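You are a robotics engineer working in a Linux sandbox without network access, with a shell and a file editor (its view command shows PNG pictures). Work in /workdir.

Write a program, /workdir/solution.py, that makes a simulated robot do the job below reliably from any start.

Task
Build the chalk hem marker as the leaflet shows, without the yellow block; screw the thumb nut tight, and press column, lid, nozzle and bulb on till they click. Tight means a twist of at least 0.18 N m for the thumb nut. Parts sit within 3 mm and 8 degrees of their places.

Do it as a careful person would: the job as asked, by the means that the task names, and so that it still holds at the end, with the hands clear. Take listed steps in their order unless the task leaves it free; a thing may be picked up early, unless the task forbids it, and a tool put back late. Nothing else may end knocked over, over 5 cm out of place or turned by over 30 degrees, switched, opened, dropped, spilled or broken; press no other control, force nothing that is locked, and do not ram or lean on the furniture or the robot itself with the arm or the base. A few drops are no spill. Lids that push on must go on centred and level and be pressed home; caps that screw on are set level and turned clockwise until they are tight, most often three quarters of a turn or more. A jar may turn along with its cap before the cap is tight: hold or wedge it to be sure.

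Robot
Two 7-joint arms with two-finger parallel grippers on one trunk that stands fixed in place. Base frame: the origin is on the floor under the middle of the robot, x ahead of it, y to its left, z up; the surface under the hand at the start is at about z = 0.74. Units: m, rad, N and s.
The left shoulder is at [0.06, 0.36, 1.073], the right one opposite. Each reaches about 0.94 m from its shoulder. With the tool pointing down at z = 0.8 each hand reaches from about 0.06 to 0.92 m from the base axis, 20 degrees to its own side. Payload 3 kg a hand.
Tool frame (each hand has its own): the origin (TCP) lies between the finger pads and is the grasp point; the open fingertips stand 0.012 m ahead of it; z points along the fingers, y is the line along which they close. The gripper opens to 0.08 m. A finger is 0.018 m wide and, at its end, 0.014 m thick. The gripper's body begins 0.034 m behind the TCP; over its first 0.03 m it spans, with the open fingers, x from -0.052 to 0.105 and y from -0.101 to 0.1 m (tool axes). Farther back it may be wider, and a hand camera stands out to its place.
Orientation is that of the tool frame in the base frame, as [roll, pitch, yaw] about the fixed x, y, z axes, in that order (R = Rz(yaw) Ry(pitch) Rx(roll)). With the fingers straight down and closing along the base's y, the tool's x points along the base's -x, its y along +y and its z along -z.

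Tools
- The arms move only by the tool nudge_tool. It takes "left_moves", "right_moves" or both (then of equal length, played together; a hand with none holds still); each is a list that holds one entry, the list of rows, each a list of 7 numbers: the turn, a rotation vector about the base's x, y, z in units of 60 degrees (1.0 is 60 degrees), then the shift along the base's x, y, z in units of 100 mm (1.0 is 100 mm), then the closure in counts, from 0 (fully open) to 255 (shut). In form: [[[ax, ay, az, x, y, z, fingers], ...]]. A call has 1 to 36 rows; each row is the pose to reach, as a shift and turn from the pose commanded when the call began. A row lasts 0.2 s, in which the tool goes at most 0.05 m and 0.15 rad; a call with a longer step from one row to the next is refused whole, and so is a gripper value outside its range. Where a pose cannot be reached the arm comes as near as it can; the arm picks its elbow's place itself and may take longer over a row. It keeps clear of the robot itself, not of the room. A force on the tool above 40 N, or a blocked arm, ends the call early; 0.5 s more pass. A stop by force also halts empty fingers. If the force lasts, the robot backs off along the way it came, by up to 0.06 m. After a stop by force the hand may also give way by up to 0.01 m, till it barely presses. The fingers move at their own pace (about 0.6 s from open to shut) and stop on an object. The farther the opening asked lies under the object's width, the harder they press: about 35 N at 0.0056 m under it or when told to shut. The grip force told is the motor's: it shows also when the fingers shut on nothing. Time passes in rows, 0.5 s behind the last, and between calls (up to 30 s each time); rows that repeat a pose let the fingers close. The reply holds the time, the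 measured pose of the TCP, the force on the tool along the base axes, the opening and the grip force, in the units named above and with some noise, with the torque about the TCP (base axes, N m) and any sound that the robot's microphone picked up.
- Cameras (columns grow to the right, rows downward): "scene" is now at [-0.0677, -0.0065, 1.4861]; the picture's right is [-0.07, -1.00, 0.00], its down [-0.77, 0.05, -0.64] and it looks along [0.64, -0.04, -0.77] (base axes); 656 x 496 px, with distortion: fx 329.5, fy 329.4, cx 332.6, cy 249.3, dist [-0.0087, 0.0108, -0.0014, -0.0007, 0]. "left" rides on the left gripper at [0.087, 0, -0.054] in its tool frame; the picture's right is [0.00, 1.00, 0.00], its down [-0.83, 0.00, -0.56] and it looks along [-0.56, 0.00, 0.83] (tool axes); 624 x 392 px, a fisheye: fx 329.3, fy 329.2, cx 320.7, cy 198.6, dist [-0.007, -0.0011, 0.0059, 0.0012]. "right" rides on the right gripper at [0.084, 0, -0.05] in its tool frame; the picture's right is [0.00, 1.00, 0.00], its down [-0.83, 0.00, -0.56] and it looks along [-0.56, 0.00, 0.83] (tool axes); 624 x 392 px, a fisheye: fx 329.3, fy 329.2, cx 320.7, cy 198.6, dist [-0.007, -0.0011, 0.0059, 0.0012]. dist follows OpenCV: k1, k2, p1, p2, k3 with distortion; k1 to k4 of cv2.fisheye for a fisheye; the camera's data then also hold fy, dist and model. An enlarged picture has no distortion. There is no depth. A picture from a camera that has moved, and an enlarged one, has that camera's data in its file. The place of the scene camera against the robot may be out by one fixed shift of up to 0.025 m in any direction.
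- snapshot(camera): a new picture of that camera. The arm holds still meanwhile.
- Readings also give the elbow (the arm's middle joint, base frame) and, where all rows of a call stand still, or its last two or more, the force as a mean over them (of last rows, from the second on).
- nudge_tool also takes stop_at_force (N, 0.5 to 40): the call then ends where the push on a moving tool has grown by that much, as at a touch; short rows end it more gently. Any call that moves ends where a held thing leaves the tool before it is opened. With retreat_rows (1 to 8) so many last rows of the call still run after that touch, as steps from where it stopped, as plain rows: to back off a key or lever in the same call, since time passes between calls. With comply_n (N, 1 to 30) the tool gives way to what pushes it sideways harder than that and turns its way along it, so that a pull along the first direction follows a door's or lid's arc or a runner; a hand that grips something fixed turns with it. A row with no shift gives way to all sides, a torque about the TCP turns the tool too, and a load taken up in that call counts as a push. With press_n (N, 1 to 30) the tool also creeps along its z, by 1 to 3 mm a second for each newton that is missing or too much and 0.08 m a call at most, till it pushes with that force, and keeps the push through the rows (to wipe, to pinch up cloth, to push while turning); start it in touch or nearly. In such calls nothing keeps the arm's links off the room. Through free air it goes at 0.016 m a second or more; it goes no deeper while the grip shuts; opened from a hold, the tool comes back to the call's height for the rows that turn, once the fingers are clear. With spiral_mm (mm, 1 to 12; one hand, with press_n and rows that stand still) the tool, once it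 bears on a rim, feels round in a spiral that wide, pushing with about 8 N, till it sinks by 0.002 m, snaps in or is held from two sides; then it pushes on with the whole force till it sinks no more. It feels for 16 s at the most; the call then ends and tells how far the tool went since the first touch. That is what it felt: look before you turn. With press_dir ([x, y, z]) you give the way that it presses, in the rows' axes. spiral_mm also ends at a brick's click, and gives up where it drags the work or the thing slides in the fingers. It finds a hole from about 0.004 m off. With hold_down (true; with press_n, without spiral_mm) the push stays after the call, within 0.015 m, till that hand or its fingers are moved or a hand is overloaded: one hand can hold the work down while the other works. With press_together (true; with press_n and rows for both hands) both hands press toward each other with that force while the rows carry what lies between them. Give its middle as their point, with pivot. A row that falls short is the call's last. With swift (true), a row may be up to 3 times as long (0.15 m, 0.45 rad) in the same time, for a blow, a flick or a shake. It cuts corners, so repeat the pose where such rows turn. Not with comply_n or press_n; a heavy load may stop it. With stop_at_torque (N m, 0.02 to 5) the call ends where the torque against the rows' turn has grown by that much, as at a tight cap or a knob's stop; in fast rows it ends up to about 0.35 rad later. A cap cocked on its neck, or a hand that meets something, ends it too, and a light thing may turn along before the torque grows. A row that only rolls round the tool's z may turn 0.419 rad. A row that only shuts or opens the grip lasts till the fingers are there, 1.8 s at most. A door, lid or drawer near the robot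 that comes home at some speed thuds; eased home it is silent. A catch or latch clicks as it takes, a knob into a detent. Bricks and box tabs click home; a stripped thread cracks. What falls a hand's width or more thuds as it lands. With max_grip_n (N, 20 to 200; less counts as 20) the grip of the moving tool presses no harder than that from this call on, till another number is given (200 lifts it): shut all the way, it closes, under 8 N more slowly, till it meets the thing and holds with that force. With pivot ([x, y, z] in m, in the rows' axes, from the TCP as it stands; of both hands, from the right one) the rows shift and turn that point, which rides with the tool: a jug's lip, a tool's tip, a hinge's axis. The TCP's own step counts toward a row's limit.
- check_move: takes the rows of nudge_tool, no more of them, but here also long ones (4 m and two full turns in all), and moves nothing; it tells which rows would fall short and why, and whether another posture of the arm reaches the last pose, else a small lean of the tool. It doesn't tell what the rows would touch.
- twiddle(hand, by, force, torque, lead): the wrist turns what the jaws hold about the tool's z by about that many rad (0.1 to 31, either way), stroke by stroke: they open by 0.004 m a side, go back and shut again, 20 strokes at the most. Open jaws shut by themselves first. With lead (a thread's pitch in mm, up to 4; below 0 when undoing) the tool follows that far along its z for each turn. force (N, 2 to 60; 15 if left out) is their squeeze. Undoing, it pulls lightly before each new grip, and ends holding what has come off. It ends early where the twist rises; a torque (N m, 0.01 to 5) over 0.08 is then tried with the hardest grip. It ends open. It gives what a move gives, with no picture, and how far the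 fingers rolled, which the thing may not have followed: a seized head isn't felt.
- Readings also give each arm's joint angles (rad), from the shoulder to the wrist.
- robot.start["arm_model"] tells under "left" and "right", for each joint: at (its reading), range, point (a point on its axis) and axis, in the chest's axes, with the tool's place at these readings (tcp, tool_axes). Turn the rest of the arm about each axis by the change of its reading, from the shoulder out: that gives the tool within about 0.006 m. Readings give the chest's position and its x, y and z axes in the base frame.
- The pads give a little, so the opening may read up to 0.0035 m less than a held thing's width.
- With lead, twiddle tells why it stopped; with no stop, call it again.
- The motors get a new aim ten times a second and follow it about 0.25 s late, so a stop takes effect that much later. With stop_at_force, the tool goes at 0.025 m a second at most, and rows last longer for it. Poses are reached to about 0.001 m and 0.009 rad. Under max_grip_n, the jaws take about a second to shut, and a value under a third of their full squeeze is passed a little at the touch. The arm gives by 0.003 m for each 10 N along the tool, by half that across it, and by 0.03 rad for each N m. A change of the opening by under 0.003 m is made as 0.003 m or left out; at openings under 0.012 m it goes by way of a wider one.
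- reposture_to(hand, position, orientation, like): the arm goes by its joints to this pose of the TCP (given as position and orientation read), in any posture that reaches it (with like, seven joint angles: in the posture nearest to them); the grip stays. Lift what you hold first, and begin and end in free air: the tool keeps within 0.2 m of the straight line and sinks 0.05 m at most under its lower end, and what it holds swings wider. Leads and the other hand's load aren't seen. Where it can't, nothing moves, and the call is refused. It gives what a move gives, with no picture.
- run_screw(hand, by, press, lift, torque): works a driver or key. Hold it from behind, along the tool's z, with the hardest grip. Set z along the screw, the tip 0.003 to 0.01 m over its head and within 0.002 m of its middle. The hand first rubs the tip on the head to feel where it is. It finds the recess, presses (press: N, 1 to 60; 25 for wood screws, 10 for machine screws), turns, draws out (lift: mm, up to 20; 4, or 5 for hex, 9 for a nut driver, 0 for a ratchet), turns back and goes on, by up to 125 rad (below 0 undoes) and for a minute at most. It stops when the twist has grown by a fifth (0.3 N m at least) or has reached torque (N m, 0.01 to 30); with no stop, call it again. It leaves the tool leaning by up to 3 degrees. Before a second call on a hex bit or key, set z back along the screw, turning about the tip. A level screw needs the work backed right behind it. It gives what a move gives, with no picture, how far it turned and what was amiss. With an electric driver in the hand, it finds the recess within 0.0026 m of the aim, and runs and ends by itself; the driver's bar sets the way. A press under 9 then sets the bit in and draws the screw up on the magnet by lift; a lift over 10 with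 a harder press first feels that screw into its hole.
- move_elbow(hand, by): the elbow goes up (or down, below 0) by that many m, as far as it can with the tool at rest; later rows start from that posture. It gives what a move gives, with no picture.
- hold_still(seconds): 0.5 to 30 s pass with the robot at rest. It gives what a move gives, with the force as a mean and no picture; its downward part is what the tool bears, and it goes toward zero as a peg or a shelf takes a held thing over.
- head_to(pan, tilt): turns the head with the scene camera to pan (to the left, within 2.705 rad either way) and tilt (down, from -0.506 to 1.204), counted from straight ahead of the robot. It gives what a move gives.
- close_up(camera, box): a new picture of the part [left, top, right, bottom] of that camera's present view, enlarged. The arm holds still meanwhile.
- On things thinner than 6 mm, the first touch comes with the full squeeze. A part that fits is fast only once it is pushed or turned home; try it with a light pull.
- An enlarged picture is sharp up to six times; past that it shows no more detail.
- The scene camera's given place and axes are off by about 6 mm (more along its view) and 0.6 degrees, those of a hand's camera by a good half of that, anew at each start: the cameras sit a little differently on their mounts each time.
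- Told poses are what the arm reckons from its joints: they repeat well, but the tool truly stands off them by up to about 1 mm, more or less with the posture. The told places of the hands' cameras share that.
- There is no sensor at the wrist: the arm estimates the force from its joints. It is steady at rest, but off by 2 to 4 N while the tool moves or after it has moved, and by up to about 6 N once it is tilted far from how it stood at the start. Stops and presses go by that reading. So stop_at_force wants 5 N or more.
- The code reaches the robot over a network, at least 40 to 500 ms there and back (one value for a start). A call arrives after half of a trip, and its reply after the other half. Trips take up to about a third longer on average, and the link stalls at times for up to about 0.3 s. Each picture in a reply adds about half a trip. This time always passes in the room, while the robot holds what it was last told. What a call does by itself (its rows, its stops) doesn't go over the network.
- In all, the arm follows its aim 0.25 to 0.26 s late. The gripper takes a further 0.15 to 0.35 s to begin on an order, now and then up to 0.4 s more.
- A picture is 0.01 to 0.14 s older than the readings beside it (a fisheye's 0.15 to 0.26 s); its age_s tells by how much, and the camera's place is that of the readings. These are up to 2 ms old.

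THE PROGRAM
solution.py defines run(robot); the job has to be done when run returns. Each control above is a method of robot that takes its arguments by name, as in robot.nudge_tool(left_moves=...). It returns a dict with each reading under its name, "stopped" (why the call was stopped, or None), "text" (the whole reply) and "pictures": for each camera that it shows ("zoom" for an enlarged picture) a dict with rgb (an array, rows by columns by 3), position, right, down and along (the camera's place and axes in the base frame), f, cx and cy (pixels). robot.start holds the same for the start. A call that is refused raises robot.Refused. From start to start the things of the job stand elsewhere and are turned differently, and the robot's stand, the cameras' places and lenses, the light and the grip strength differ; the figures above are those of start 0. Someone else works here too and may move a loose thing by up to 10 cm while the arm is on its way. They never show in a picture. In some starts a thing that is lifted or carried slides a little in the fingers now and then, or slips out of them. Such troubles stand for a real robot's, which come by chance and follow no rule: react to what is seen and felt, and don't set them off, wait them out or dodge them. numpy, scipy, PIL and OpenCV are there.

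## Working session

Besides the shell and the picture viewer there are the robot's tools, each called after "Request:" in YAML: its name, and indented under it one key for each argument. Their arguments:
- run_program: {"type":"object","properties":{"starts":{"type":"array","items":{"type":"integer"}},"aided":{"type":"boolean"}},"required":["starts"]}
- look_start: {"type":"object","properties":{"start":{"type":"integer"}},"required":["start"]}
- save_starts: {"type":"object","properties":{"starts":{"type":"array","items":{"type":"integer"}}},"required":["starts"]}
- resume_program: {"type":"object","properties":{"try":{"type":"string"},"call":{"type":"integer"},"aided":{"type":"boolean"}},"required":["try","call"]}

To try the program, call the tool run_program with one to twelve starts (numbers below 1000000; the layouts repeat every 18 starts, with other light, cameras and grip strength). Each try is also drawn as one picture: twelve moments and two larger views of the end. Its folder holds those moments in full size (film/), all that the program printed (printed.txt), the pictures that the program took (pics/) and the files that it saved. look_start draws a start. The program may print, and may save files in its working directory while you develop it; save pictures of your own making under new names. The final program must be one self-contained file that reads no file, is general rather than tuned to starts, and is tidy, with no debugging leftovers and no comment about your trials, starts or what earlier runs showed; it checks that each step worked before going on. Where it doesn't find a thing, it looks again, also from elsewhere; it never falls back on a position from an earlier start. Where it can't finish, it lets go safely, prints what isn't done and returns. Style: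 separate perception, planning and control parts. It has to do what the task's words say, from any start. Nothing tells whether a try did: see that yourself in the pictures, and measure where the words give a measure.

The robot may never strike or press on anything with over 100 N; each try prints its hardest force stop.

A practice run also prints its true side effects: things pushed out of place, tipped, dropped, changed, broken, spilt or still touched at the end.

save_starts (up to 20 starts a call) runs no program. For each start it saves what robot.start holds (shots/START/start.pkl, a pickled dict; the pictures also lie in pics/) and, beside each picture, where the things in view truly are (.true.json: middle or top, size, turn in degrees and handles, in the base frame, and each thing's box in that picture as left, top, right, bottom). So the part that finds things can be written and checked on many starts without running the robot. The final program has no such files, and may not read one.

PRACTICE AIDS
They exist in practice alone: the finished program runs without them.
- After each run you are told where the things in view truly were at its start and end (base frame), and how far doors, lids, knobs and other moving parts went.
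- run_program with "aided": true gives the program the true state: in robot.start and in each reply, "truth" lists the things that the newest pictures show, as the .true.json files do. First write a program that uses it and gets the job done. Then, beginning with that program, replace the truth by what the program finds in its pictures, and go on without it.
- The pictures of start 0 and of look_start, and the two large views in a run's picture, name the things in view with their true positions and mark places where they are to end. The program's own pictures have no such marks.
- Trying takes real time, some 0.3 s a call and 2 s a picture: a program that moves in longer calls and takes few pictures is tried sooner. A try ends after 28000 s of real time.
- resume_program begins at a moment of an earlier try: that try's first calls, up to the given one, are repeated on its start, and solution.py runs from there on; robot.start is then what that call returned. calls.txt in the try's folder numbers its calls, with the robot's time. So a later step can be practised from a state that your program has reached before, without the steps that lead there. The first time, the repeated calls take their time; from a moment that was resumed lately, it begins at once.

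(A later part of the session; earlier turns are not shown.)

```bash
cd /workdir; cat src/00_head.py src/10_frames.py src/25_parts.py src/27_world.py src/28_steps.py
```

```text
"""Builds the chalk hem marker with two arms.

The file has five parts: geometry (frames and the shapes of all things),
perception (finding those shapes in pictures), planning (reach, clearance,
grasps and views), control (moving the arms) and the job itself.
Lengths are in metres, except in the tables of shapes, which are in mm.
"""
import copy
import functools
import itertools
from dataclasses import dataclass, replace

import cv2
import numpy as np
from scipy.spatial import ConvexHull, cKDTree
from scipy.spatial.transform import Rotation

MM = 0.001
DEG = np.pi / 180
HANDS = ("left", "right")
X, Y, Z = np.eye(3)


# =============================================================================
# Geometry: frames
# =============================================================================

def unit(v):
    return v / np.maximum(np.linalg.norm(v, axis=-1, keepdims=True), 1e-12)


def turn(vector):
    """Rotation matrix of a rotation vector."""
    return Rotation.from_rotvec(vector).as_matrix()


def turn_vector(matrix):
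    return Rotation.from_matrix(matrix).as_rotvec()


def swing(a, b):
    """The shortest rotation that takes direction a to direction b."""
    axis = np.cross(a, b)
    return turn(unit(axis) * np.arctan2(np.linalg.norm(axis), np.dot(a, b)))


def frame(position=(0, 0, 0), rotation=None):
    pose = np.eye(4)
    pose[:3, 3] = position
    if rotation is not None:
        pose[:3, :3] = rotation
    return pose


def inverse(pose):
    return frame(-pose[:3, :3].T @ pose[:3, 3], pose[:3, :3].T)


def carry(pose, points):
    """Points given in a frame, expressed in that frame's parent."""
    return np.asarray(points) @ pose[:3, :3].T + pose[:3, 3]


def shifted(pose, shift):
    return frame(pose[:3, 3] + shift, pose[:3, :3])


def turned(pose, rotation, about):
    """The pose after a rotation about a point, both in the parent frame."""
    return frame(about + rotation @ (pose[:3, 3] - about), rotation @ pose[:3, :3])


def level(pose):
    """The nearest pose whose z is upright."""
    return frame(pose[:3, 3], swing(pose[:3, 2], Z) @ pose[:3, :3])


def angle_between(a, b):
    return float(np.arccos(np.clip(np.dot(unit(a), unit(b)), -1, 1)))


def heading(pose):
    return float(np.arctan2(pose[1, 0], pose[0, 0]))


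def ramp(value, low, high):
    """0 at low, 1 at high, linear between; low may be the larger."""
    return np.clip((value - low) / (high - low), 0, 1)


def resampled(polygon, pieces):
    """The polygon with each side cut into so many pieces, to loft it to a round outline."""
    ends = np.roll(polygon, -1, 0)
    return np.array([a + (b - a) * k / pieces for a, b in zip(polygon, ends) for k in range(pieces)])


def square_tube(half, height, colour, fillet=0.65):
    return lathe([(half, 0), (half, height), (7.5, height), (7.5, 0)], colour, oblong, fillet=fillet, hollow=True)


def square_peg(half, chamfer, bottom, top, at):
    return lathe([(half, bottom), (half, top - chamfer), (half - chamfer, top)], "any", oblong, at=at)


def rounded_bar(half_x, half_y, bottom, top, radius, colour):
    steps = [(radius * (1 - np.sin(a * DEG)), radius * (1 - np.cos(a * DEG))) for a in (10, 35, 62, 90)]
    levels = [(inset, bottom + rise) for inset, rise in steps] + [(inset, top - rise) for inset, rise in steps[::-1]]
    return loft([(oblong(half_x - inset, half_y - inset, radius - inset), z) for inset, z in levels], colour)


# Each shape has its origin in the middle of its underside and stands as it does in the marker.
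BASE_TOP = 13.1
BASE_PEG, CUP, NOZZLE_PEG, BULB_PEG = (48, 12), (-44, 4), (-44, -36), (-92, 4)
PLATE = [(-14, 19.9), (-29, 26.9), (-100.6, 20.6), (-105.5, 15.8), (-105.5, -12.2), (-56, -47.9), (-30.3, -47.9),
         (-14, -13.7)]
FAN = [(4.9, -9), (-4.9, -9), (-11.9, -33), (-11.9, -35.9), (11.9, -35.9), (11.9, -33)]
BULB = [(8.95, 0), (8.95, 12), (7.95, 12.01), (9.55, 14), (12.5, 18), (15.7, 23), (17.8, 28), (18.9, 33),
        (19, 38), (18.15, 43), (16.5, 47), (13.5, 51), (9.3, 54), (3, 55.9)]
NOZZLE = [(resampled(oblong(half), 6), z) for half, z in ((4.4, 10), (4.4, 0), (9, 0), (9, 49))] \
    + [(np.roll(disc(radius, 24), -3, 0), z) for radius, z in ((4.15, 49), (3.45, 48.3), (3.45, 40))]
SHAPES = {
    "base": Shape(prism(oblong(79.8, 54.85, 14.1), 2.7, BASE_TOP, "green", fillet=0.6),
                  prism(oblong(65, 40), 0, 2.7, "any"),
                  square_peg(7, 1.55, BASE_TOP, 28, BASE_PEG), spacing=4 * MM),
    "column": Shape(prism(oblong(14.1), 0, 18, "any", fillet=0.7),
                    lathe([(7, 18), (7, 108), (5, 110)], "cream", oblong),
                    lathe([(3, 110), (3, 123.5), (2, 125)], "any")),
    "blue block": Shape(square_tube(13, 28, "blue")),
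    "red block": Shape(square_tube(13, 14.1, "red")),
    "yellow block": Shape(square_tube(13, 20, "brass")),
    "carriage": Shape(square_tube(13.95, 30, "green", fillet=0.8),
                      prism(PLATE, 0, 5, "green", fillet=1),
                      lathe([(19.5, 5), (19.5, 15.1), (16.7, 15.1), (16.7, 5)], "green", at=CUP, hollow=True, fillet=0.5),
                      square_peg(4, 1.2, 5, 15, NOZZLE_PEG),
                      lathe([(3.95, 5), (3.95, 12.4), (2.8, 15)], "brass", at=BULB_PEG)),
    "sleeve": Shape(square_tube(11.9, 22.1, "black")),
    "nut": Shape(loft([(resampled(disc(15.1, 12), 3), 0), (resampled(disc(15.1, 12), 3), 11.05),
                       (disc(3.3, 36), 11.05), (disc(3.3, 36), 0)], "brass", hollow=True)),
    "jar": Shape(lathe([(14.7, 0), (16, 1.6), (16, 13), (16, 27), (16, 34), (13.5, 34), (13.5, 41), (12.7, 42),
                        (10.75, 42), (10.75, 26)], ["white"] * 2 + ["blue"] + ["white"] * 5 + ["any"])),
    "sieve": Shape(lathe([(8.85, 0), (9.8, 0.95), (9.8, 13), (8.75, 13), (8.75, 10.5)], "brass")),
    "lid": Shape(lathe([(17.2, 0), (17.2, 14), (16.2, 15), (4.15, 15), (3.45, 14.3), (3.45, 8), (14, 8), (14, 0)],
                       "black", hollow=True)),
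    "nozzle": Shape(loft(NOZZLE, "cream"), prism(FAN, 0, 6.1, "cream", fillet=0.9)),
    "pipe": Shape(rounded_bar(6, 27, 8, 20, 2.5, "brass"),
                  *[lathe([(1.8, 0), (2.75, 1.9), (2.75, 8)], "brass", at=(0, y)) for y in (-20, 20)]),
    "bulb": Shape(lathe(BULB, ["black"] * 2 + ["red"] * 11)),
}

FINGER = Shape(prism([(9, 0), (9, 14), (-9, 14), (-9, 0)], -6.5, 10, "black"),
               loft([([(10.5, 14), (10.5, 26), (-10.5, 26), (-10.5, 14)], -34),
                     ([(10.3, 16), (10.3, 26), (-10.3, 26), (-10.3, 16)], -22),
                     ([(9, 8), (9, 16), (-9, 16), (-9, 8)], -6.5)], "any"))
OPEN_PADS = Shape(*[loft([(side * (oblong(8.8, thick / 2) + (0, 40.05 + thick / 2)), z)
                          for thick, z in ((8.53, -5.2), (9.77, 9.8))], "black") for side in (1, -1)])
PAD_MIDDLE, PAD_HALF = 3 * MM, 8.8 * MM     # the middle of a pad lies this far ahead of the TCP
PALM = Shape(prism(oblong(21, 102), -100, -33, "any"), spacing=20 * MM)


def finger_poses(gap):
    return [frame(side * gap / 2 * Y, np.diag([side, side, 1.0])) for side in (1, -1)]


def hand_bodies(tool, gap):
    """The parts of a hand that its own camera sees."""
    return [(FINGER, tool @ pose) for pose in finger_poses(gap)] + [(PALM, tool)]


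# The work board: origin in the middle of its top, x across it (away from the robot), y along it.
BOARD_HALF = np.array([0.16, 0.40])
BOARD_THICKNESS = 0.009
BOARD_TOP = 0.749
BOARD = Shape(prism(oblong(*BOARD_HALF / MM), -0.2, 0, "grey"), spacing=50 * MM)
BOARD_RIM = np.c_[resampled(oblong(*BOARD_HALF), 200), np.zeros(800)]
SHAPES["rests"] = Shape(prism(oblong(32, 14), 0, 12, "wood", at=(90, -270)),
                        lathe([(3.5, 0), (3.5, 9)], "wood", at=(92, -160)))

# The leaflet leans back on its stand: origin on the table under its lower edge, x away from the robot.
LEAFLET_SHEET = frame(rotation=turn(30 * DEG * Y))
LEAFLET_COLUMNS = np.linspace(-201.5, 201.5, 6) * MM      # the lines between its panels, on the sheet
LEAFLET_ROWS = np.linspace(12, 274, 4) * MM
SHAPES["leaflet"] = Shape(loft([(oblong(96, 210) + (96, 0), 0), (oblong(3, 210) + (156, 0), 265)], "any"),
                          spacing=7 * MM)


TABLE_END, TABLE_BACK = 0.715, 0.53     # how far from the board's middle walls and furniture may begin
DECKS = {"base": ((0, 0, BASE_TOP), (80, 55)), "carriage": ((-58, -8, 5), (47, 34))}


class World:
    """What is known of the table: the board's pose, and the poses of the things that were found."""

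    def __init__(self, board):
        self.board = board
        self.poses = {"rests": board}
        self.built = ["base"]       # the parts that are together
        self.doubtful = set()       # the loose parts that need a closer look before they are taken

    def bodies(self, without=()):
        return [(SHAPES[name], pose) for name, pose in self.poses.items() if name not in without]

    def screens(self, without=()):
        """All that can hide something from a camera."""
        return self.bodies(without) + [(BOARD, shifted(self.board, -MM * Z))]

    def middle(self, name):
        return carry(self.poses[name], SHAPES[name].middle)

    def off_board(self, points):
        """How far points lie outside the board's outline (below 0: inside)."""
        return (np.abs(carry(inverse(self.board), points)[..., :2]) - BOARD_HALF).max(-1)

    def floor(self, points):
        """Height of the board, or of the table beside it, under points."""
        return self.board[2, 3] - BOARD_THICKNESS * (self.off_board(points) > 0)

    def in_the_open(self, points):
        """Distance of points from the ground under them, and from the room round the table."""
        local = carry(inverse(self.board), points)
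        return np.minimum(points[..., 2] - self.floor(points),
                          np.minimum(TABLE_END - np.abs(local[..., 1]), TABLE_BACK - local[..., 0]))

    def decks(self):
        """The plates of the marker on which a part may come to lie: the middle of each top, and its half sizes."""
        return [(self.poses[name] @ frame(np.array(middle) * MM), np.array(half) * MM)
                for name, (middle, half) in DECKS.items() if name in self.built and name in self.poses]

    def over_ground(self, points):
        """Distance of points from the table, the board and the decks (below 0: inside)."""
        distance = points[..., 2] - (self.board[2, 3] - BOARD_THICKNESS)
        for top, half in [(self.board, BOARD_HALF)] + self.decks():
            local = carry(inverse(top), points)
            beside, above = (np.abs(local[..., :2]) - half).max(-1), np.maximum(local[..., 2], -12 * MM - local[..., 2])
            outside = np.hypot(np.maximum(beside, 0), np.maximum(above, 0))
            distance = np.minimum(distance, outside + np.minimum(np.maximum(beside, above), 0))
        return distance

    def rested(self, shape, pose):
        """The pose raised or lowered till the shape just touches the board or the table."""
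        points = carry(pose, shape.probes)
        return shifted(pose, (self.floor(points) - points[:, 2]).max() * Z)

    def without(self, names):
        """A copy that knows nothing of these things."""
        world = World(self.board)
        world.poses = {name: pose for name, pose in self.poses.items() if name not in names}
        world.built = [name for name in self.built if name not in names]
        return world

    def move(self, motion):
        self.board = motion @ self.board
        self.poses = {name: motion @ pose for name, pose in self.poses.items()}

    def correct(self, name, pose):
        """Takes a built part's new place and heading; the others follow it along the board."""
        old = self.poses[name]
        spin = turn(turn_vector(pose[:3, :3] @ old[:3, :3].T)[2] * Z)
        motion = turned(frame((pose - old)[:3, 3] * (1, 1, 0)), spin, pose[:3, 3])
        self.poses.update({other: motion @ self.poses[other] for other in self.built})


ROUND = 24      # the symmetry that stands for a round thing


@dataclass
class Pinch:
    """Two faces by which the pads may take a part (lengths in mm)."""
    width: float
    low: float              # the stretch of the part's height that they cover
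    high: float
    breadth: float = 0      # half their breadth; 0 on a round part
    spin: float = 0         # the pads close along the part's y, turned so many degrees about its z
    tip: float = 0          # and tipped by so many toward its z


@dataclass
class Step:
    """One step of the leaflet (lengths in mm)."""
    name: str
    on: str                 # the part that takes it
    place: tuple            # its origin in that part's frame
    entry: float            # how far over its place it first meets what guides it
    symmetry: int           # how many turns about its axis leave it alike
    pinches: list
    drop: float = 0         # how far it may slide down its guide once it is let go
    fixing: str = "rests"   # or "clicks", or "screws"
    righting: float = 20    # let go with this lean (degrees), it settles on its foot

    @property
    def reach(self):
        """How far over its place (m) the part may be when it has gone in as far as it goes freely."""
        return {"rests": self.drop + 2.5, "clicks": 5, "screws": 8.5}[self.fixing] * MM


def square(width, low, high):
    return [Pinch(width, low, high, width / 2, spin) for spin in (0, 90)]


STEPS = [
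    Step("column", "base", (*BASE_PEG, 14), 14, 4, square(14, 70, 101)[:1], fixing="clicks", righting=0),
    Step("blue block", "column", (0, 0, 18), 107, 4, square(26, 0, 28)[:1], drop=48),
    Step("red block", "column", (0, 0, 46), 79, 4, square(26, 0, 14)[:1], drop=34),
    Step("carriage", "column", (0, 0, 60), 65, 1, square(28, 12, 30), drop=4, righting=10),
    Step("sleeve", "column", (0, 0, 90), 35, 4, square(24, 0, 22)[:1]),
    Step("nut", "column", (0, 0, 112), 13, ROUND, [Pinch(29.5, 0, 11)], fixing="screws", righting=30),
    Step("jar", "carriage", (*CUP, 5), 10, ROUND, [Pinch(32, 12, 34)], righting=10),
    Step("sieve", "jar", (0, 0, 26), 16, ROUND, [Pinch(19.6, 1, 13)], drop=13, righting=30),
    Step("lid", "jar", (0, 0, 34), 8, ROUND, [Pinch(34.4, 0, 14)], fixing="clicks", righting=30),
    Step("nozzle", "carriage", (*NOZZLE_PEG, 5), 10, 1,
         square(18, 16, 49) + [Pinch(49, 15.5, 33.5, 9, spin, 90) for spin in (0, 90)], fixing="clicks", righting=5),
    Step("pipe", "carriage", (-44, -16, 46), 8, 2, [Pinch(12, 10, 18, 10, 90), Pinch(54, 10, 18, 4)], righting=0),
    Step("bulb", "carriage", (*BULB_PEG, 5), 10, ROUND,
         [Pinch(38, 30, 41), Pinch(39.5, 31, 40, tip=25), Pinch(39.5, 31, 40, tip=-25), Pinch(56, 24, 32, 4, tip=90)],
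         fixing="clicks", righting=0),
]
STEP_OF = {step.name: step for step in STEPS}
SYMMETRY = {"base": 1, "yellow block": 4, **{step.name: step.symmetry for step in STEPS}}
SOFT = ("bulb",)
TWO_WAY_UP = ("blue block", "red block", "yellow block", "sleeve", "nut")
MAIN_COLOUR = {name: COLOURS[np.bincount(SHAPES[name].point_colours)[1:].argmax() + 1] for name in SYMMETRY}
MAIN_COLOUR["jar"] = "blue"


def spins(symmetry):
    """The poses about z that leave a part of this symmetry alike."""
    return np.array([frame(rotation=turn(2 * np.pi * k / symmetry * Z)) for k in range(symmetry)])


def nearest_spin(pose, symmetry, like):
    """The same part, with its frame spun to agree best with another frame."""
    local = pose[:3, :3].T @ like[:3, :3]
    angle = np.arctan2(local[1, 0] - local[0, 1], local[0, 0] + local[1, 1])
    if symmetry != ROUND:
        angle = np.round(angle * symmetry / (2 * np.pi)) * 2 * np.pi / symmetry
    return pose @ frame(rotation=turn(angle * Z))


def seat_of(step, world):
    """Where a step's part belongs, going by the parts that take it."""
    seat = world.poses[step.on] @ frame(np.array(step.place) * MM)
    if step.name == "pipe":
        ends = [carry(world.poses[name], (0, 0, SHAPES[name].corners[:, 2].max())) for name in ("lid", "nozzle")]
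        middle = np.mean(ends, 0)
        rotation = swing(seat[:3, 1], unit(ends[0] - ends[1])) @ seat[:3, :3]
        return frame(middle - step.entry * MM * rotation[:, 2], rotation)
    return seat


def guide_spots(step, world):
    """For each part that takes a step's part, points round the top of its peg or mouth."""
    seat = seat_of(step, world)
    top = carry(seat, step.entry * MM * Z)
    spots = {}
    for name in ("lid", "nozzle") if step.name == "pipe" else (step.on,):
        points = carry(world.poses[name], SHAPES[name].corners)
        points = points[np.abs(points[:, 2] - top[2]) < 2.5 * MM]
        spots[name] = points[np.linalg.norm(points - top, axis=1) < (0.04 if step.name == "pipe" else 0.021)]
    return spots


def ways_up(name, pose):
    """A part's pose, and that pose turned over if the part is alike both ways up."""
    return [pose] + [pose @ turned(np.eye(4), turn(np.pi * X), SHAPES[name].middle)] * (name in TWO_WAY_UP)


def alike(name, pose, like):
    """The pose of the same lying part that is nearest to another, going by the part's symmetry."""
    return nearest_spin(max(ways_up(name, pose), key=lambda way: way[:3, 2] @ like[:3, 2]), SYMMETRY[name], like)


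def apart(name, first, second):
    """How far any point of a part is from itself at another pose."""
    corners = SHAPES[name].corners
    return np.linalg.norm(carry(alike(name, first, second), corners) - carry(second, corners), axis=1).max()


def midway(name, first, second):
    second, middle = alike(name, second, first), SHAPES[name].middle
    rotation = turn(turn_vector(second[:3, :3] @ first[:3, :3].T) / 2) @ first[:3, :3]
    return frame((carry(first, middle) + carry(second, middle)) / 2 - rotation @ middle, rotation)
```

```bash
cd /workdir; cat src/70_control.py src/80_look.py
```

```text
# =============================================================================
# Control
# =============================================================================

CALL_ROWS, CALL_TURN = 36, 2.6      # the most that one call takes
SETTLE = 4                          # rows of rest before a picture
TOUCH = 8                           # the force (N) that counts as meeting something
LIGHT, HARD = 20, 200               # limits (N) to the grip
SLIP = "left the tool"              # how a stop is told when the fingers have lost their hold


class Trouble(Exception):
    """A step did not go as planned; the message says how."""


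def camera_pose(picture):
    axes = np.array([picture["right"], picture["down"], picture["along"]], float).T
    return frame(picture["position"], Rotation.from_matrix(axes).as_matrix())


class Link:
    """The robot, with its latest readings."""

    def __init__(self, robot):
        self.robot, self.readings = robot, robot.start
        self.clicked = False    # whether a click was heard since this was last cleared

    def call(self, name, **arguments):
        try:
            reply = getattr(self.robot, name)(**arguments)
        except self.robot.Refused as refusal:
            raise Trouble(f"{name} was refused: {refusal}") from refusal
        if "left_position" in reply:
            self.readings = reply
        self.clicked |= any(word in str(reply.get("heard")) for word in ("snap", "click"))
        return reply


class Camera:
    """Takes enlarged pictures; told is its nominal mount, and mount the calibrated one."""

    def __init__(self, link, name, told):
        self.link, self.name = link, name
        self.lens = link.robot.start["pictures"][name]
        self.told = self.mount = told
        self.grey = np.full(3, 128.0)

    def pixels(self, local):
        """Where points in the camera's frame fall in its whole picture, near enough to aim by."""
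        off_axis = np.linalg.norm(local[:, :2], axis=1, keepdims=True)
        angle = np.arctan2(off_axis, local[:, 2:])
        radius = angle if self.lens.get("model") == "fisheye" else np.tan(np.minimum(angle, 1.4))
        return self.lens["f"] * radius * local[:, :2] / np.maximum(off_axis, 1e-9) + (self.lens["cx"], self.lens["cy"])

    def picture(self, carrier, points, border=8):
        """A View that shows the points; carrier is the pose of what the camera rides on."""
        size = np.array(self.lens["rgb"].shape[1::-1])
        pixels = np.clip(self.pixels(carry(inverse(carrier @ self.mount), points)), 0, size)
        half = np.maximum(np.ptp(pixels, axis=0) / 2 + border, size.max() / 13)
        middle = np.clip((pixels.min(0) + pixels.max(0)) / 2, 20, size - 20)
        box = np.r_[np.maximum(middle - half, 0), np.minimum(middle + half, size)]
        picture = self.link.call("close_up", camera=self.name, box=[int(round(v)) for v in box])["pictures"]["zoom"]
        return View(picture, camera_pose(picture) @ inverse(self.told), self.mount, self.grey)


class Arm:
    """One arm with its hand and the hand's camera."""

    def __init__(self, link, hand):
        self.link, self.hand = link, hand
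        start = link.robot.start
        self.model = ArmModel(start["arm_model"][hand], np.array(start["chest position"]))
        self.camera = Camera(link, hand, inverse(self.tool) @ camera_pose(start["pictures"][hand]))
        self.aim = self.tool        # the pose last commanded
        self.opening = self.gap     # the opening last commanded
        self.squeeze = HARD         # the most that the fingers may press
        self.cargo = None           # the shape of what it holds, and that part's pose in the tool's frame
        self.cargo_width = 0.0      # how wide that part is between the pads, unless they squash it
        self.lost_at = None         # where a part last slipped out
        self.parking = frame((0.64, np.sign(self.model.shoulder[1]) * 0.46, 1.03), DOWN)

    def reading(self, name):
        return self.link.readings[f"{self.hand}_{name}"]

    @property
    def tool(self):
        return frame(self.reading("position"), Rotation.from_euler("xyz", self.reading("orientation")).as_matrix())

    @property
    def gap(self):
        return self.reading("finger_gap")

    @property
    def gripping(self):
        return self.gap > 3 * MM and self.reading("finger_force") > 2

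    @property
    def joints(self):
        return np.array(self.reading("joint angles"))

    @property
    def parked(self):
        return np.linalg.norm((self.tool - self.parking)[:3, 3]) < 0.03

    def rows(self, poses):
        closure = int(round(255 * (1 - np.clip(self.opening / OPEN, 0, 1))))
        return [[*(turn_vector(pose[:3, :3] @ self.aim[:3, :3].T) / (60 * DEG)).round(5).tolist(),
                 *((pose[:3, 3] - self.aim[:3, 3]) / 0.1).round(5).tolist(), closure] for pose in poses]

    def follow(self, poses, settle=0, **options):
        """Runs through the poses, then rests for settle rows; gives the last reply."""
        poses = list(poses) + [poses[-1]] * settle
        while poses:
            turns = [np.linalg.norm(turn_vector(pose[:3, :3] @ self.aim[:3, :3].T)) for pose in poses[:CALL_ROWS]]
            count = next((k for k, angle in enumerate(turns) if angle > CALL_TURN), len(turns))
            batch, poses = poses[:count], poses[count:]
            reply = self.link.call("nudge_tool", **{f"{self.hand}_moves": [self.rows(batch)]}, **options)
            cut_short = reply["stopped"] or not self.near(batch[-1])
            self.aim = self.tool if cut_short else batch[-1]
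            if self.cargo and (not self.gripping or SLIP in (reply["stopped"] or "")):
                self.cargo, self.lost_at = None, self.tool[:3, 3]
                raise Trouble(f"the part slipped out of the {self.hand} hand")
            if cut_short:
                break
        return reply

    def glide(self, goal, step=0.015, settle=0):
        """Goes straight to a pose through free air."""
        if self.follow(straight(self.aim, goal, step), settle)["stopped"]:
            raise Trouble(f"the {self.hand} hand was stopped on its way")

    def near(self, pose, shift=0.012, angle=0.07):
        tool = self.tool
        return (np.linalg.norm(tool[:3, 3] - pose[:3, 3]) < shift
                and np.linalg.norm(turn_vector(tool[:3, :3] @ pose[:3, :3].T)) < angle)

    def creep(self, goal, force, step=4 * MM, settle=1):
        """Goes slowly toward a pose; tells whether it met something on the way."""
        return bool(self.follow(straight(self.aim, goal, step), settle, stop_at_force=force)["stopped"])

    def feel(self):
        """Bears down on a rim and feels round for the way in."""
        self.follow([self.aim] * 3, press_n=10, press_dir=[0, 0, -1], spiral_mm=4)
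        self.aim = self.tool

    def trim(self, pose):
        """Goes to a pose close by, and takes out what the arm falls short of it."""
        self.glide(pose, 0.01, SETTLE)
        error = (pose - self.tool)[:3, 3]
        if np.linalg.norm(error) > 0.8 * MM:
            self.follow([shifted(self.aim, error)], SETTLE)
            self.aim = pose

    def raise_elbow(self):
        """Brings the elbow, which wanders as the arm moves, back up to where the plans have it."""
        planned, real = self.model.forward(np.array([self.model.solve(self.aim)[0][0], self.joints]))[1][:, 3]
        if np.linalg.norm(planned - real) > 0.05 and planned[2] > real[2] + 5 * MM:
            self.link.call("move_elbow", hand=self.hand, by=round(planned[2] - real[2] + 0.01, 3))

    def roll(self, angle, step=0.4):
        """Waits for the fingers, then turns the tool about its own z, as long as they keep their hold."""
        angles = np.linspace(0, angle, int(np.ceil(abs(angle) / step)) + 1)
        stop = self.follow([self.aim @ frame(rotation=turn(a * Z)) for a in angles], max_grip_n=self.squeeze)["stopped"]
        if stop and SLIP not in stop:
            raise Trouble(f"the {self.hand} hand was stopped in its turn")

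    def wind_back(self, stroke):
        """Turns the tool to where it has room for a clockwise stroke."""
        model = self.model
        self.roll(model.roll_sign * (model.roll_range.mean() - self.joints[6]) - stroke / 2)
        self.raise_elbow()

    def set_fingers(self, opening):
        self.opening = opening
        self.follow([self.aim], settle=1, max_grip_n=self.squeeze)

    def picture(self, points, border=8, of_cargo=False):
        view = self.camera.picture(self.tool, points, border)
        view.hand_bodies = hand_bodies(view.tool, self.gap)
        if self.cargo and not of_cargo:
            view.hand_bodies.append((self.cargo[0], view.tool @ self.cargo[1]))
        return view


class Rig:
    """Both arms, moved one at a time and clear of all that is known of the table."""

    def __init__(self, robot):
        self.link = Link(robot)
        self.arms = {hand: Arm(self.link, hand) for hand in HANDS}
        self.models = {hand: arm.model for hand, arm in self.arms.items()}
        self.scene = Camera(self.link, "scene", camera_pose(robot.start["pictures"]["scene"]))
        self.world = World(frame((0.6, 0, BOARD_TOP)))

    def arm_for(self, point):
        """The arm that is out already if the point is near the middle, else the one on its side."""
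        busy = [arm for arm in self.arms.values() if not arm.parked and abs(point[1]) < 0.1]
        return busy[0] if busy else self.arms["left" if point[1] > 0 else "right"]

    def go(self, arm, goal):
        """Takes a hand to a pose and lets it come to rest there; the other hand is parked first."""
        self.park(but=arm)
        self.travel(arm, goal, SETTLE)

    def lower_to(self, arm, goal):
        """Like go; the last stretch is made slowly and from above, as a held part may have slid down."""
        self.park(but=arm)
        self.travel(arm, shifted(goal, 0.018 * Z), 2, 3 * MM)
        arm.creep(goal, TOUCH, settle=SETTLE)

    def park(self, but=None):
        for arm in self.arms.values():
            if arm is not but and not arm.parked:
                self.travel(arm, arm.parking, 1, 0.03)

    def travel(self, arm, goal, settle, tolerance=1.5 * MM):
        for _ in range(3):
            arm.raise_elbow()
            rows = plan_route(arm.model, arm.joints, arm.aim, goal, Obstacles(self.world), arm.gap, arm.cargo)
            if rows is None and not (arm.parked or goal is arm.parking):
                self.travel(arm, arm.parking, 1, 0.03)
                continue
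            if rows is None:
                break
            if arm.follow(rows, settle)["stopped"]:
                raise Trouble(f"the {arm.hand} hand was stopped on its way")
            if arm.near(goal, tolerance, max(7 * tolerance, 0.02)):
                arm.raise_elbow()
                return
            arm.aim, tolerance = arm.tool, tolerance + 1 * MM
        arm.model.shunned.append(goal)
        raise Trouble(f"the {arm.hand} hand finds no way to where it is needed")


# =============================================================================
# Looking: cameras taken to where they see what is wanted
# =============================================================================

def box_points(middle, half):
    return middle + np.array(list(itertools.product((-1, 1), repeat=3))) * half


def levelled(board):
    return frame((*board[:2, 3], BOARD_TOP), turn(heading(board) * Z))


class Lookout:
    """Keeps the world up to date."""

    def __init__(self, rig):
        self.rig, self.world = rig, rig.world
        self.false_leads = {name: [] for name in SYMMETRY}     # where a part seemed to be and was not

    def overview(self):
        """A sharp view of the whole table from the scene camera."""
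        self.rig.park()
        regions = [box_points((0.125, 0, 0), (0.375, 0.5, 0)) + np.repeat([0, 0.28], 4)[:, None] * Z]
        regions += [box_points((x, y, 0), (0.15, 0.17, 0)) for x in (-0.12, 0.12) for y in (0.33, 0, -0.33)]
        view = mosaic([self.rig.scene.picture(np.eye(4), carry(self.world.board, region), 2) for region in regions])
        view.grey = self.rig.scene.grey = board_grey(view, self.world)
        return view

    def survey(self):
        """Finds the board, the leaflet and the parts, and brings the three cameras to agree."""
        world, scene = self.world, self.rig.scene
        self.rig.park()
        world.poses = {"rests": world.board}
        rough = find_board(scene.picture(np.eye(4), box_points((0.62, 0, BOARD_TOP), (0.32, 0.62, 0)))).pose
        world.move(levelled(rough) @ inverse(world.board))
        view = self.overview()
        board = find_board(view).pose
        world.move(levelled(board) @ inverse(world.board))
        scene.mount = view.mount = world.board @ inverse(board) @ scene.mount
        world.poses["leaflet"] = find_leaflet(view, world)[0]
        find_parts(view, world, list(SYMMETRY), world.board[:3, 3])
        if "base" not in world.poses:
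            self.search("base")
        self.register()

    def register(self):
        """Calibrates the hands' cameras, and moves the world to where they see the base and the board."""
        world, views = self.world, []
        for arm in self.rig.arms.values():
            self.view_from(world.middle("base"), 0.27, ["base"], [view.camera[:3, 2] for view in views], arm=arm)
            wide = arm.picture(carry(world.board, box_points((0, 0, 0), (0.17, 0.41, 0))))
            arm.camera.grey = wide.grey = board_grey(wide, world)
            self.calibrate(arm)
            wide.mount = arm.camera.mount
            close = arm.picture(box_points(world.middle("base"), (0.11, 0.11, 0.01)))
            views += [wide, close]
        found = locate("base", close, world)
        if not found:
            raise Trouble("the hands do not see the base")
        slack = [3 * MM] * 3 + [0.1 * DEG, 0.1 * DEG, 2 * DEG]
        base = fit_pose(SHAPES["base"], frame(found.pose[:3, 3], turn(heading(found.pose) * Z)),
                        views[1::2], slack, world.screens(["base"])).pose
        motion = frame(base[:3, 3] - world.poses["base"][:3, 3])
        motion[2, 3] = base[2, 3] - world.board[2, 3]
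        board = fit_pose(BOARD, motion @ world.board, [without_lines(view, 5) for view in views[::2]],
                         [1 * MM] * 3 + [0.1 * DEG, 0.1 * DEG, 1 * DEG], world.bodies(), 6 * MM, pivot=carry(inverse(world.board), base[:3, 3])).pose
        motion = turned(motion, turn((heading(board) - heading(world.board)) * Z), base[:3, 3])
        world.move(motion)
        world.poses["base"] = frame(base[:3, 3], turn(heading(base) * Z))
        self.rig.scene.mount = motion @ self.rig.scene.mount

    def calibrate(self, arm):
        views = [arm.picture(carry(arm.tool, box_points((0, y, 0.002), (0.012, 0.012, 0.012))), 14) for y in (-0.045, 0.045)]
        for view in views:
            view.tool, view.hand_bodies = np.eye(4), []
        fit = calibrate_mount(views)
        NOTE(f"{arm.hand} camera: support {fit.support:.2f}", ((inverse(arm.camera.told) @ fit.pose)[:3, 3] / MM).round(1))
        arm.camera.mount = fit.pose

    def refresh(self):
        """Finds the marker and the loose parts anew; what has not moved keeps its finer pose."""
        world, view = self.world, self.overview()
        bare = world.without(set(SYMMETRY) - set(world.built))
        base = Finder(view, bare.without(["base"]), world.middle("base")).again("base", world.poses["base"])
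        if base.score < SURE:
            other = locate("base", view, world.without(set(SYMMETRY) - {"base"}))
            base = other if other and other.score > base.score else base
        if base.score > SIGHTED and apart("base", base.pose, world.poses["base"]) > 4 * MM:
            world.correct("base", base.pose)
        loose = [name for name in SYMMETRY if name not in world.built]
        before, trusted = {name: world.poses.pop(name) for name in loose if name in world.poses}, set(loose) - world.doubtful
        found = find_parts(view, world, loose, world.board[:3, 3])
        for name, pose in before.items():
            if name in found and apart(name, found[name].pose, pose) < 5 * MM and name in trusted:
                world.poses[name] = pose
                world.doubtful.discard(name)
            elif name not in found or (name in trusted and found[name].score < SURE):
                world.poses[name] = pose
                world.doubtful.add(name)
        NOTE("refresh", round(base.score, 2), {name: (round(s.score, 2), name in before and round(apart(name, s.pose, before[name]) / MM)) for name, s in found.items()}, "missing", [name for name in loose if name not in world.poses])
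        DRAW(view, world.bodies(), "refresh")

    def search(self, name):
        """Looks for a part that the scene camera does not show: where it fell, round the marker, then all over the table."""
        world = self.world
        spots = [np.r_[arm.lost_at[:2], world.board[2, 3]] for arm in self.rig.arms.values() if arm.lost_at is not None]
        spots += [world.middle("base")] * 3 if "base" in world.poses else []
        close = len(spots)
        spots += list(carry(world.board, [(x, y, 0) for y in (0.2, 0.42, -0.2, -0.42, 0) for x in (-0.07, 0.2)]))
        sides = []
        for k, spot in enumerate(spots):
            try:
                arm = self.view_from(spot, 0.26, list(world.poses), sides if k < close else (), (40 if k < close else 25) * DEG)
                view = arm.picture(box_points(spot, (0.17, 0.17, 0)))
                sides.append(view.camera[:3, 2])
                lead = Finder(view, world, spot).search([name]).get(name)
                NOTE("search", lead and (round(lead.score, 2), lead.middle.round(3)))
                DRAW(view, world.bodies() + ([(SHAPES[name], lead.pose)] if lead else []), "search")
                if lead and all(np.linalg.norm(lead.middle - other) > 0.01 for other in self.false_leads[name]):
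                    world.poses[name] = lead.pose
                    world.doubtful.add(name)
                    self.study(name)
                    return
            except Trouble:
                continue
        self.false_leads[name].clear()
        raise Trouble(f"the {name} is nowhere to be seen")

    def close_view(self, arm, name):
        return arm.picture(box_points(self.world.middle(name), np.array([1, 1, 0.4]) * (SHAPES[name].radius + 0.02)), 0)

    def study(self, name):
        """Looks at a loose part from two sides, to be sure of how it lies."""
        world, views, guesses = self.world, [], []
        for _ in range(2):
            arm = self.view_from(world.middle(name), 0.13 + SHAPES[name].radius, [name],
                                 [view.camera[:3, 2] for view in views], 40 * DEG)
            views.append(self.close_view(arm, name))
            sighting = locate(name, views[-1], world)
            if sighting:
                world.poses[name] = sighting.pose
                guesses.append(sighting.pose)
        pair = fit_in_both(name, guesses, views, world) if guesses else []
        NOTE("study", name, [(round(s.score, 2), round(angle_between(s.pose[:3, 2], Z) / DEG)) for s in pair], pair and DELTA(pair[0].pose, pair[1].pose))
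        for view, s in zip(views, pair):
            DRAW(view, [(SHAPES[name], s.pose)], f"study {name} {s.score:.2f}")
        if not pair or max(sighting.score for sighting in pair) < 0.5:
            self.false_leads[name].append(world.middle(name))
            del world.poses[name]
            raise Trouble(f"the {name} is not where it seemed to be")
        best, other = sorted(pair, key=lambda sighting: -sighting.score)
        agree = other.score > 0.5 and apart(name, best.pose, other.pose) < 5 * MM
        world.poses[name] = midway(name, best.pose, other.pose) if agree else best.pose
        world.doubtful.discard(name)

    def inspect(self, arm, name):
        """Measures a loose part and its neighbours from where the hand is."""
        world, shape, before = self.world, SHAPES[name], self.world.poses[name]
        view = self.close_view(arm, name)
        sighting = locate(name, view, world)
        NOTE("inspect", name, sighting and (round(sighting.score, 2), ((sighting.middle - world.middle(name)) / MM).round(1), round(angle_between(sighting.pose[:3, 2], Z) / DEG, 1)))
        if not sighting:
            DRAW(view, world.bodies(), f"{name} gone")
            del world.poses[name]
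            raise Trouble(f"the {name} is not where it was")
        world.poses[name] = pose = sighting.pose
        rest = lying_flat(name, pose, world)
        if rest is not None:
            world.poses[name] = anchored(settled(name, pose), rest, shape.middle, view, 0)
        elif apart(name, pose, before) < 5 * MM:
            world.poses[name] = at_depth_of(pose, before, shape.middle, view)
        else:
            world.doubtful.add(name)
        DRAW(view, world.bodies(), f"{name} {sighting.score:.2f}")
        near = [other for other in SYMMETRY if other in world.poses and other not in world.built + [name]
                and np.linalg.norm(world.middle(other) - world.middle(name)) < SHAPES[other].radius + 0.07]
        if near:
            view = arm.picture(np.concatenate([carry(world.poses[other], SHAPES[other].corners) for other in near]), 25)
            for other in near:
                seen = Finder(view, world.without([other]), world.middle(other)).again(other, world.poses[other])
                if seen.score > SURE:
                    world.poses[other] = seen.pose

    def sight_held(self, arm, name):
        """Measures how a part sits between the fingers, unless it is squashed out of shape; tells whether it is there."""
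        if name in SOFT and arm.gap < arm.cargo_width - 4 * MM:
            return arm.gripping
        shape, hold = arm.cargo
        core = shape.corners[np.linalg.norm(shape.corners[:, :2], axis=1) < 0.04]
        view = arm.picture(carry(arm.tool @ hold, core), 22, of_cargo=True)
        held = fit_held(shape, hold, view, self.world.screens(), (3 if name in SOFT else 1.5) * DEG)
        NOTE("held", name, round(held.support, 2), DELTA(hold, held.pose), "gap", arm.gap)
        DRAW(view, [(shape, view.tool @ held.pose)], f"{name} {held.support:.2f}")
        if held.support > SIGHTED:
            arm.cargo = shape, held.pose
        return held.support > SIGHTED

    def sight_seat(self, arm, step, hover):
        """Measures a held part and what takes it, from near a pose that hovers over its seat."""
        world, guides = self.world, guide_spots(step, self.world)
        spots = np.concatenate(list(guides.values()))
        pose = plan_sight(arm.model, arm.camera.mount, hover, spots, Obstacles(world), world.bodies(guides), arm.gap, arm.cargo)
        self.rig.lower_to(arm, pose)
        if not self.sight_held(arm, step.name):
            raise Trouble(f"the {step.name} does not show between the fingers")
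        view = arm.picture(np.r_[spots, spots - 0.02 * Z], 25)
        self.follow_marker(arm, {name: points.mean(0) for name, points in guides.items()}, view)

    def find_marker(self, arm):
        """Measures where the marker stands as a whole, as seen from where the hand is."""
        world = self.world
        view = arm.picture(np.concatenate([carry(world.poses[name], SHAPES[name].corners) for name in world.built]), 15)
        fit = fit_marker(view, world)
        NOTE("marker", round(fit.support, 2), fit.count, DELTA(world.poses["base"], fit.pose))
        if fit.support > SIGHTED:
            world.correct("base", fit.pose)
        DRAW(view, world.bodies(), f"marker {fit.support:.2f}")

    def follow_marker(self, arm, spots, view):
        """Measures parts of the marker, each at a spot; the rest of the marker moves with the first."""
        world = self.world
        for name, spot in spots.items():
            guide = fit_built(name, world.poses[name], spot, view, world.screens([name]))
            if guide.support < 0.5:
                self.find_marker(arm)
                guide = fit_built(name, world.poses[name], spot, view, world.screens([name]))
            NOTE("guide", name, round(guide.support, 2), guide.count, DELTA(world.poses[name], guide.pose))
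            if guide.support < SIGHTED:
                DRAW(view, world.bodies(), f"{name} gone")
                raise Trouble(f"the {name} is not where it was")
            if name == next(iter(spots)):
                world.correct(name, guide.pose)
            world.poses[name] = guide.pose
        DRAW(view, world.bodies(), f"guide {guide.support:.2f}")

    def view_guide(self, step):
        """Takes a hand to where it sees a step's guide, and measures the marker from there; gives its arm."""
        shape, half = SHAPES[step.name], step.entry * MM / 2
        arm = self.view_from(carry(seat_of(step, self.world), shape.middle + half * Z), 0.13 + shape.radius + half,
                             [step.name, step.on], slant=40 * DEG)
        self.find_marker(arm)
        return arm

    def look_at_guide(self, step):
        """Looks for a part on its own guide. Gives the arm that looked, and whether the part is down in its place."""
        world, shape, arm = self.world, SHAPES[step.name], self.view_guide(step)
        seat = seat_of(step, world)
        view = arm.picture(np.r_[carry(seat, shape.corners), carry(seat, shape.corners + step.entry * MM * Z)], 25)
        sighting = fit_on_guide(step, seat, view, world.screens([step.name]))
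        NOTE("on guide", round(sighting.score, 2), DELTA(seat, sighting.pose))
        DRAW(view, world.bodies([step.name]) + [(shape, sighting.pose)], f"{step.name} on guide {sighting.score:.2f}")
        if sighting.score < SIGHTED:
            return arm, False
        seated = (sighting.pose - seat)[2, 3] < step.reach - step.drop * MM + 1.5 * MM
        world.poses[step.name] = shifted(sighting.pose, (seat - sighting.pose)[2, 3] * seated * Z)
        world.doubtful.discard(step.name)
        return arm, seated

    def confirm(self, arm, step):
        """Whether a part that was let go sits in its place; if it does not seem to, it is looked at from elsewhere."""
        if self.check_seat(arm, step):
            return True
        arm = self.view_guide(step)
        self.world.poses[step.name] = seat_of(step, self.world)
        return self.check_seat(arm, step)

    def check_seat(self, arm, step):
        """Whether a part sits in its place, as seen from where the hand is."""
        world, shape = self.world, SHAPES[step.name]
        seat = world.poses[step.name]
        view = arm.picture(carry(seat, shape.corners), 25)
        slack = [1 * MM, 1 * MM, 2 * MM, 2 * DEG, 2 * DEG, 0.01 * DEG if step.symmetry == ROUND else 3 * DEG]
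        fit = fit_from_starts(shape, pushed(seat, view, (2.5,)), view, slack, world.screens([step.name]), 2.5 * MM, 0.7)
        score = rate(step.name, fit.pose, view, world.screens([step.name]))
        NOTE("seated", step.name, round(fit.support, 2), round(score, 2), fit.count, DELTA(seat, fit.pose))
        DRAW(view, world.bodies([step.name]) + [(shape, fit.pose)], f"{step.name} seated {fit.support:.2f}")
        found = anchored(fit.pose, seat, shape.middle, view)
        if (score < SIGHTED or np.linalg.norm((found - seat)[:2, 3]) > 4 * MM or abs((fit.pose - seat)[2, 3]) > 4 * MM
                or angle_between(fit.pose[:3, 2], Z) > 6 * DEG):
            return False
        world.poses[step.name] = turned(found, swing(found[:3, 2], Z), carry(found, shape.middle))
        world.poses[step.name][2, 3] = seat[2, 3]
        return True

    def review(self):
        """The steps whose parts, though they are out in the open, cannot be seen in their places from any side."""
        world, sides = self.world, []
        missed = [step for step in STEPS if step.name in ("nut", "jar", "lid", "nozzle", "pipe", "bulb")]
        while missed and len(sides) < 3:
            arm = self.view_from(world.middle("lid"), 0.22, world.built, sides, 48 * DEG)
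            sides.append((arm.tool @ arm.camera.mount)[:3, 2])
            self.find_marker(arm)
            missed = [step for step in missed if not self.check_seat(arm, step)]
        return missed

    def view_from(self, target, distance, subjects, avoid=(), slant=34 * DEG, arm=None):
        """Takes a hand to where its camera sees a target on the subjects; gives its arm."""
        first = arm or self.rig.arm_for(target)
        for arm in [first] + [other for other in self.rig.arms.values() if other is not first and arm is None]:
            pose = plan_view(arm.model, arm.camera.mount, arm.tool, target, distance, Obstacles(self.world),
                             self.world.bodies(subjects), OPEN, avoid, slant)
            if pose is not None:
                arm.opening = OPEN
                self.rig.go(arm, pose)
                return arm
        raise Trouble(f"no hand has a view of the {subjects[0]}")
```

```bash
cd /workdir; cat dev/t26.py | head -40; grep -h -n -A14 "^.*plan bulb.*True" runs/020_start34/notes.txt | cut -c1-260 | head -60
```

```text
import sys,glob,re,collections
A=collections.defaultdict(list)
for pat in sys.argv[1:]:
  for d in sorted(glob.glob('/workdir/runs/%s_start*/notes.txt'%pat)):
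    part=None; cur=[]
    for l in open(d):
        if '=====' in l: part=l.split()[2]
        m=re.match(r'\[\d+\] press (\d+) d(\S+) (\S+) (\S+) .*\] (\S+)',l)
        if m: cur.append('%s:%.0f%s'%(m[1],-float(m[4]),'*' if 'snap' in l else ''))
        elif cur: A[part].append(','.join(cur)); cur=[]
for k,v in A.items(): print(k,dict(collections.Counter(v)))
172:[457] plan bulb right True 1.8 slant 15 68 tcp [ 5.6  0.  41.2]
173-[459] inspect bulb (0.94, array([-0.2,  0.3,  0. ]), 78.2)
174-[462] grasp bulb False 0.0283 27.9 d-0.0 -0.9 -0.9 r-0.1 -0.1 -0.1
175-[466] held bulb 0.85 d4.5 -4.5 6.6 r2.7 12.3 6.1 False gap 0.0283
176-[467] guide carriage 0.76 140 d-1.3 0.3 0.0 r-0.0 0.0 -0.7
177-[471] down True d0.2 0.8 12.4 r-0.1 -0.1 0.0 [2.5, -1.4, 2.8] None
178-[472] feel d-4.1 0.5 2.2 r-0.2 1.1 -0.1 {'stopped': 'stopped in row 3 (right hand): it sank and bears again, or is held from two sides; the commanded pose is now the measured one', 'the right tool went since the first touch': [-0.0041, -0.0003, -0.0098]}
179-[473] press 22 d0.2 1.4 -0.1 r-0.2 -0.2 -0.1 [1.0, -0.4, 3.3] None
180-[474] press 32 d1.1 0.6 -0.2 r-0.0 -0.2 0.1 [0.0, -1.2, 6.0] None
181-[479] press 22 d4.4 0.3 -2.1 r0.5 -0.8 -0.1 [1.5, -2.2, -0.2] None
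182-[480] press 32 d-0.1 0.5 -17.8 r0.0 0.0 0.0 [1.8, -1.4, 0.4] None
183-[482] seated bulb 0.02 0.0 294 d-0.0 0.2 0.6 r-0.0 0.1 0.0
184-[484] marker 0.57 143 d0.7 -0.7 -0.0 r0.0 0.1 0.2
185-[485] seated bulb 0.01 0.0 216 d-0.2 -0.1 -0.3 r-0.0 0.3 0.0
186-[485] TROUBLE the bulb does not sit in its place
```

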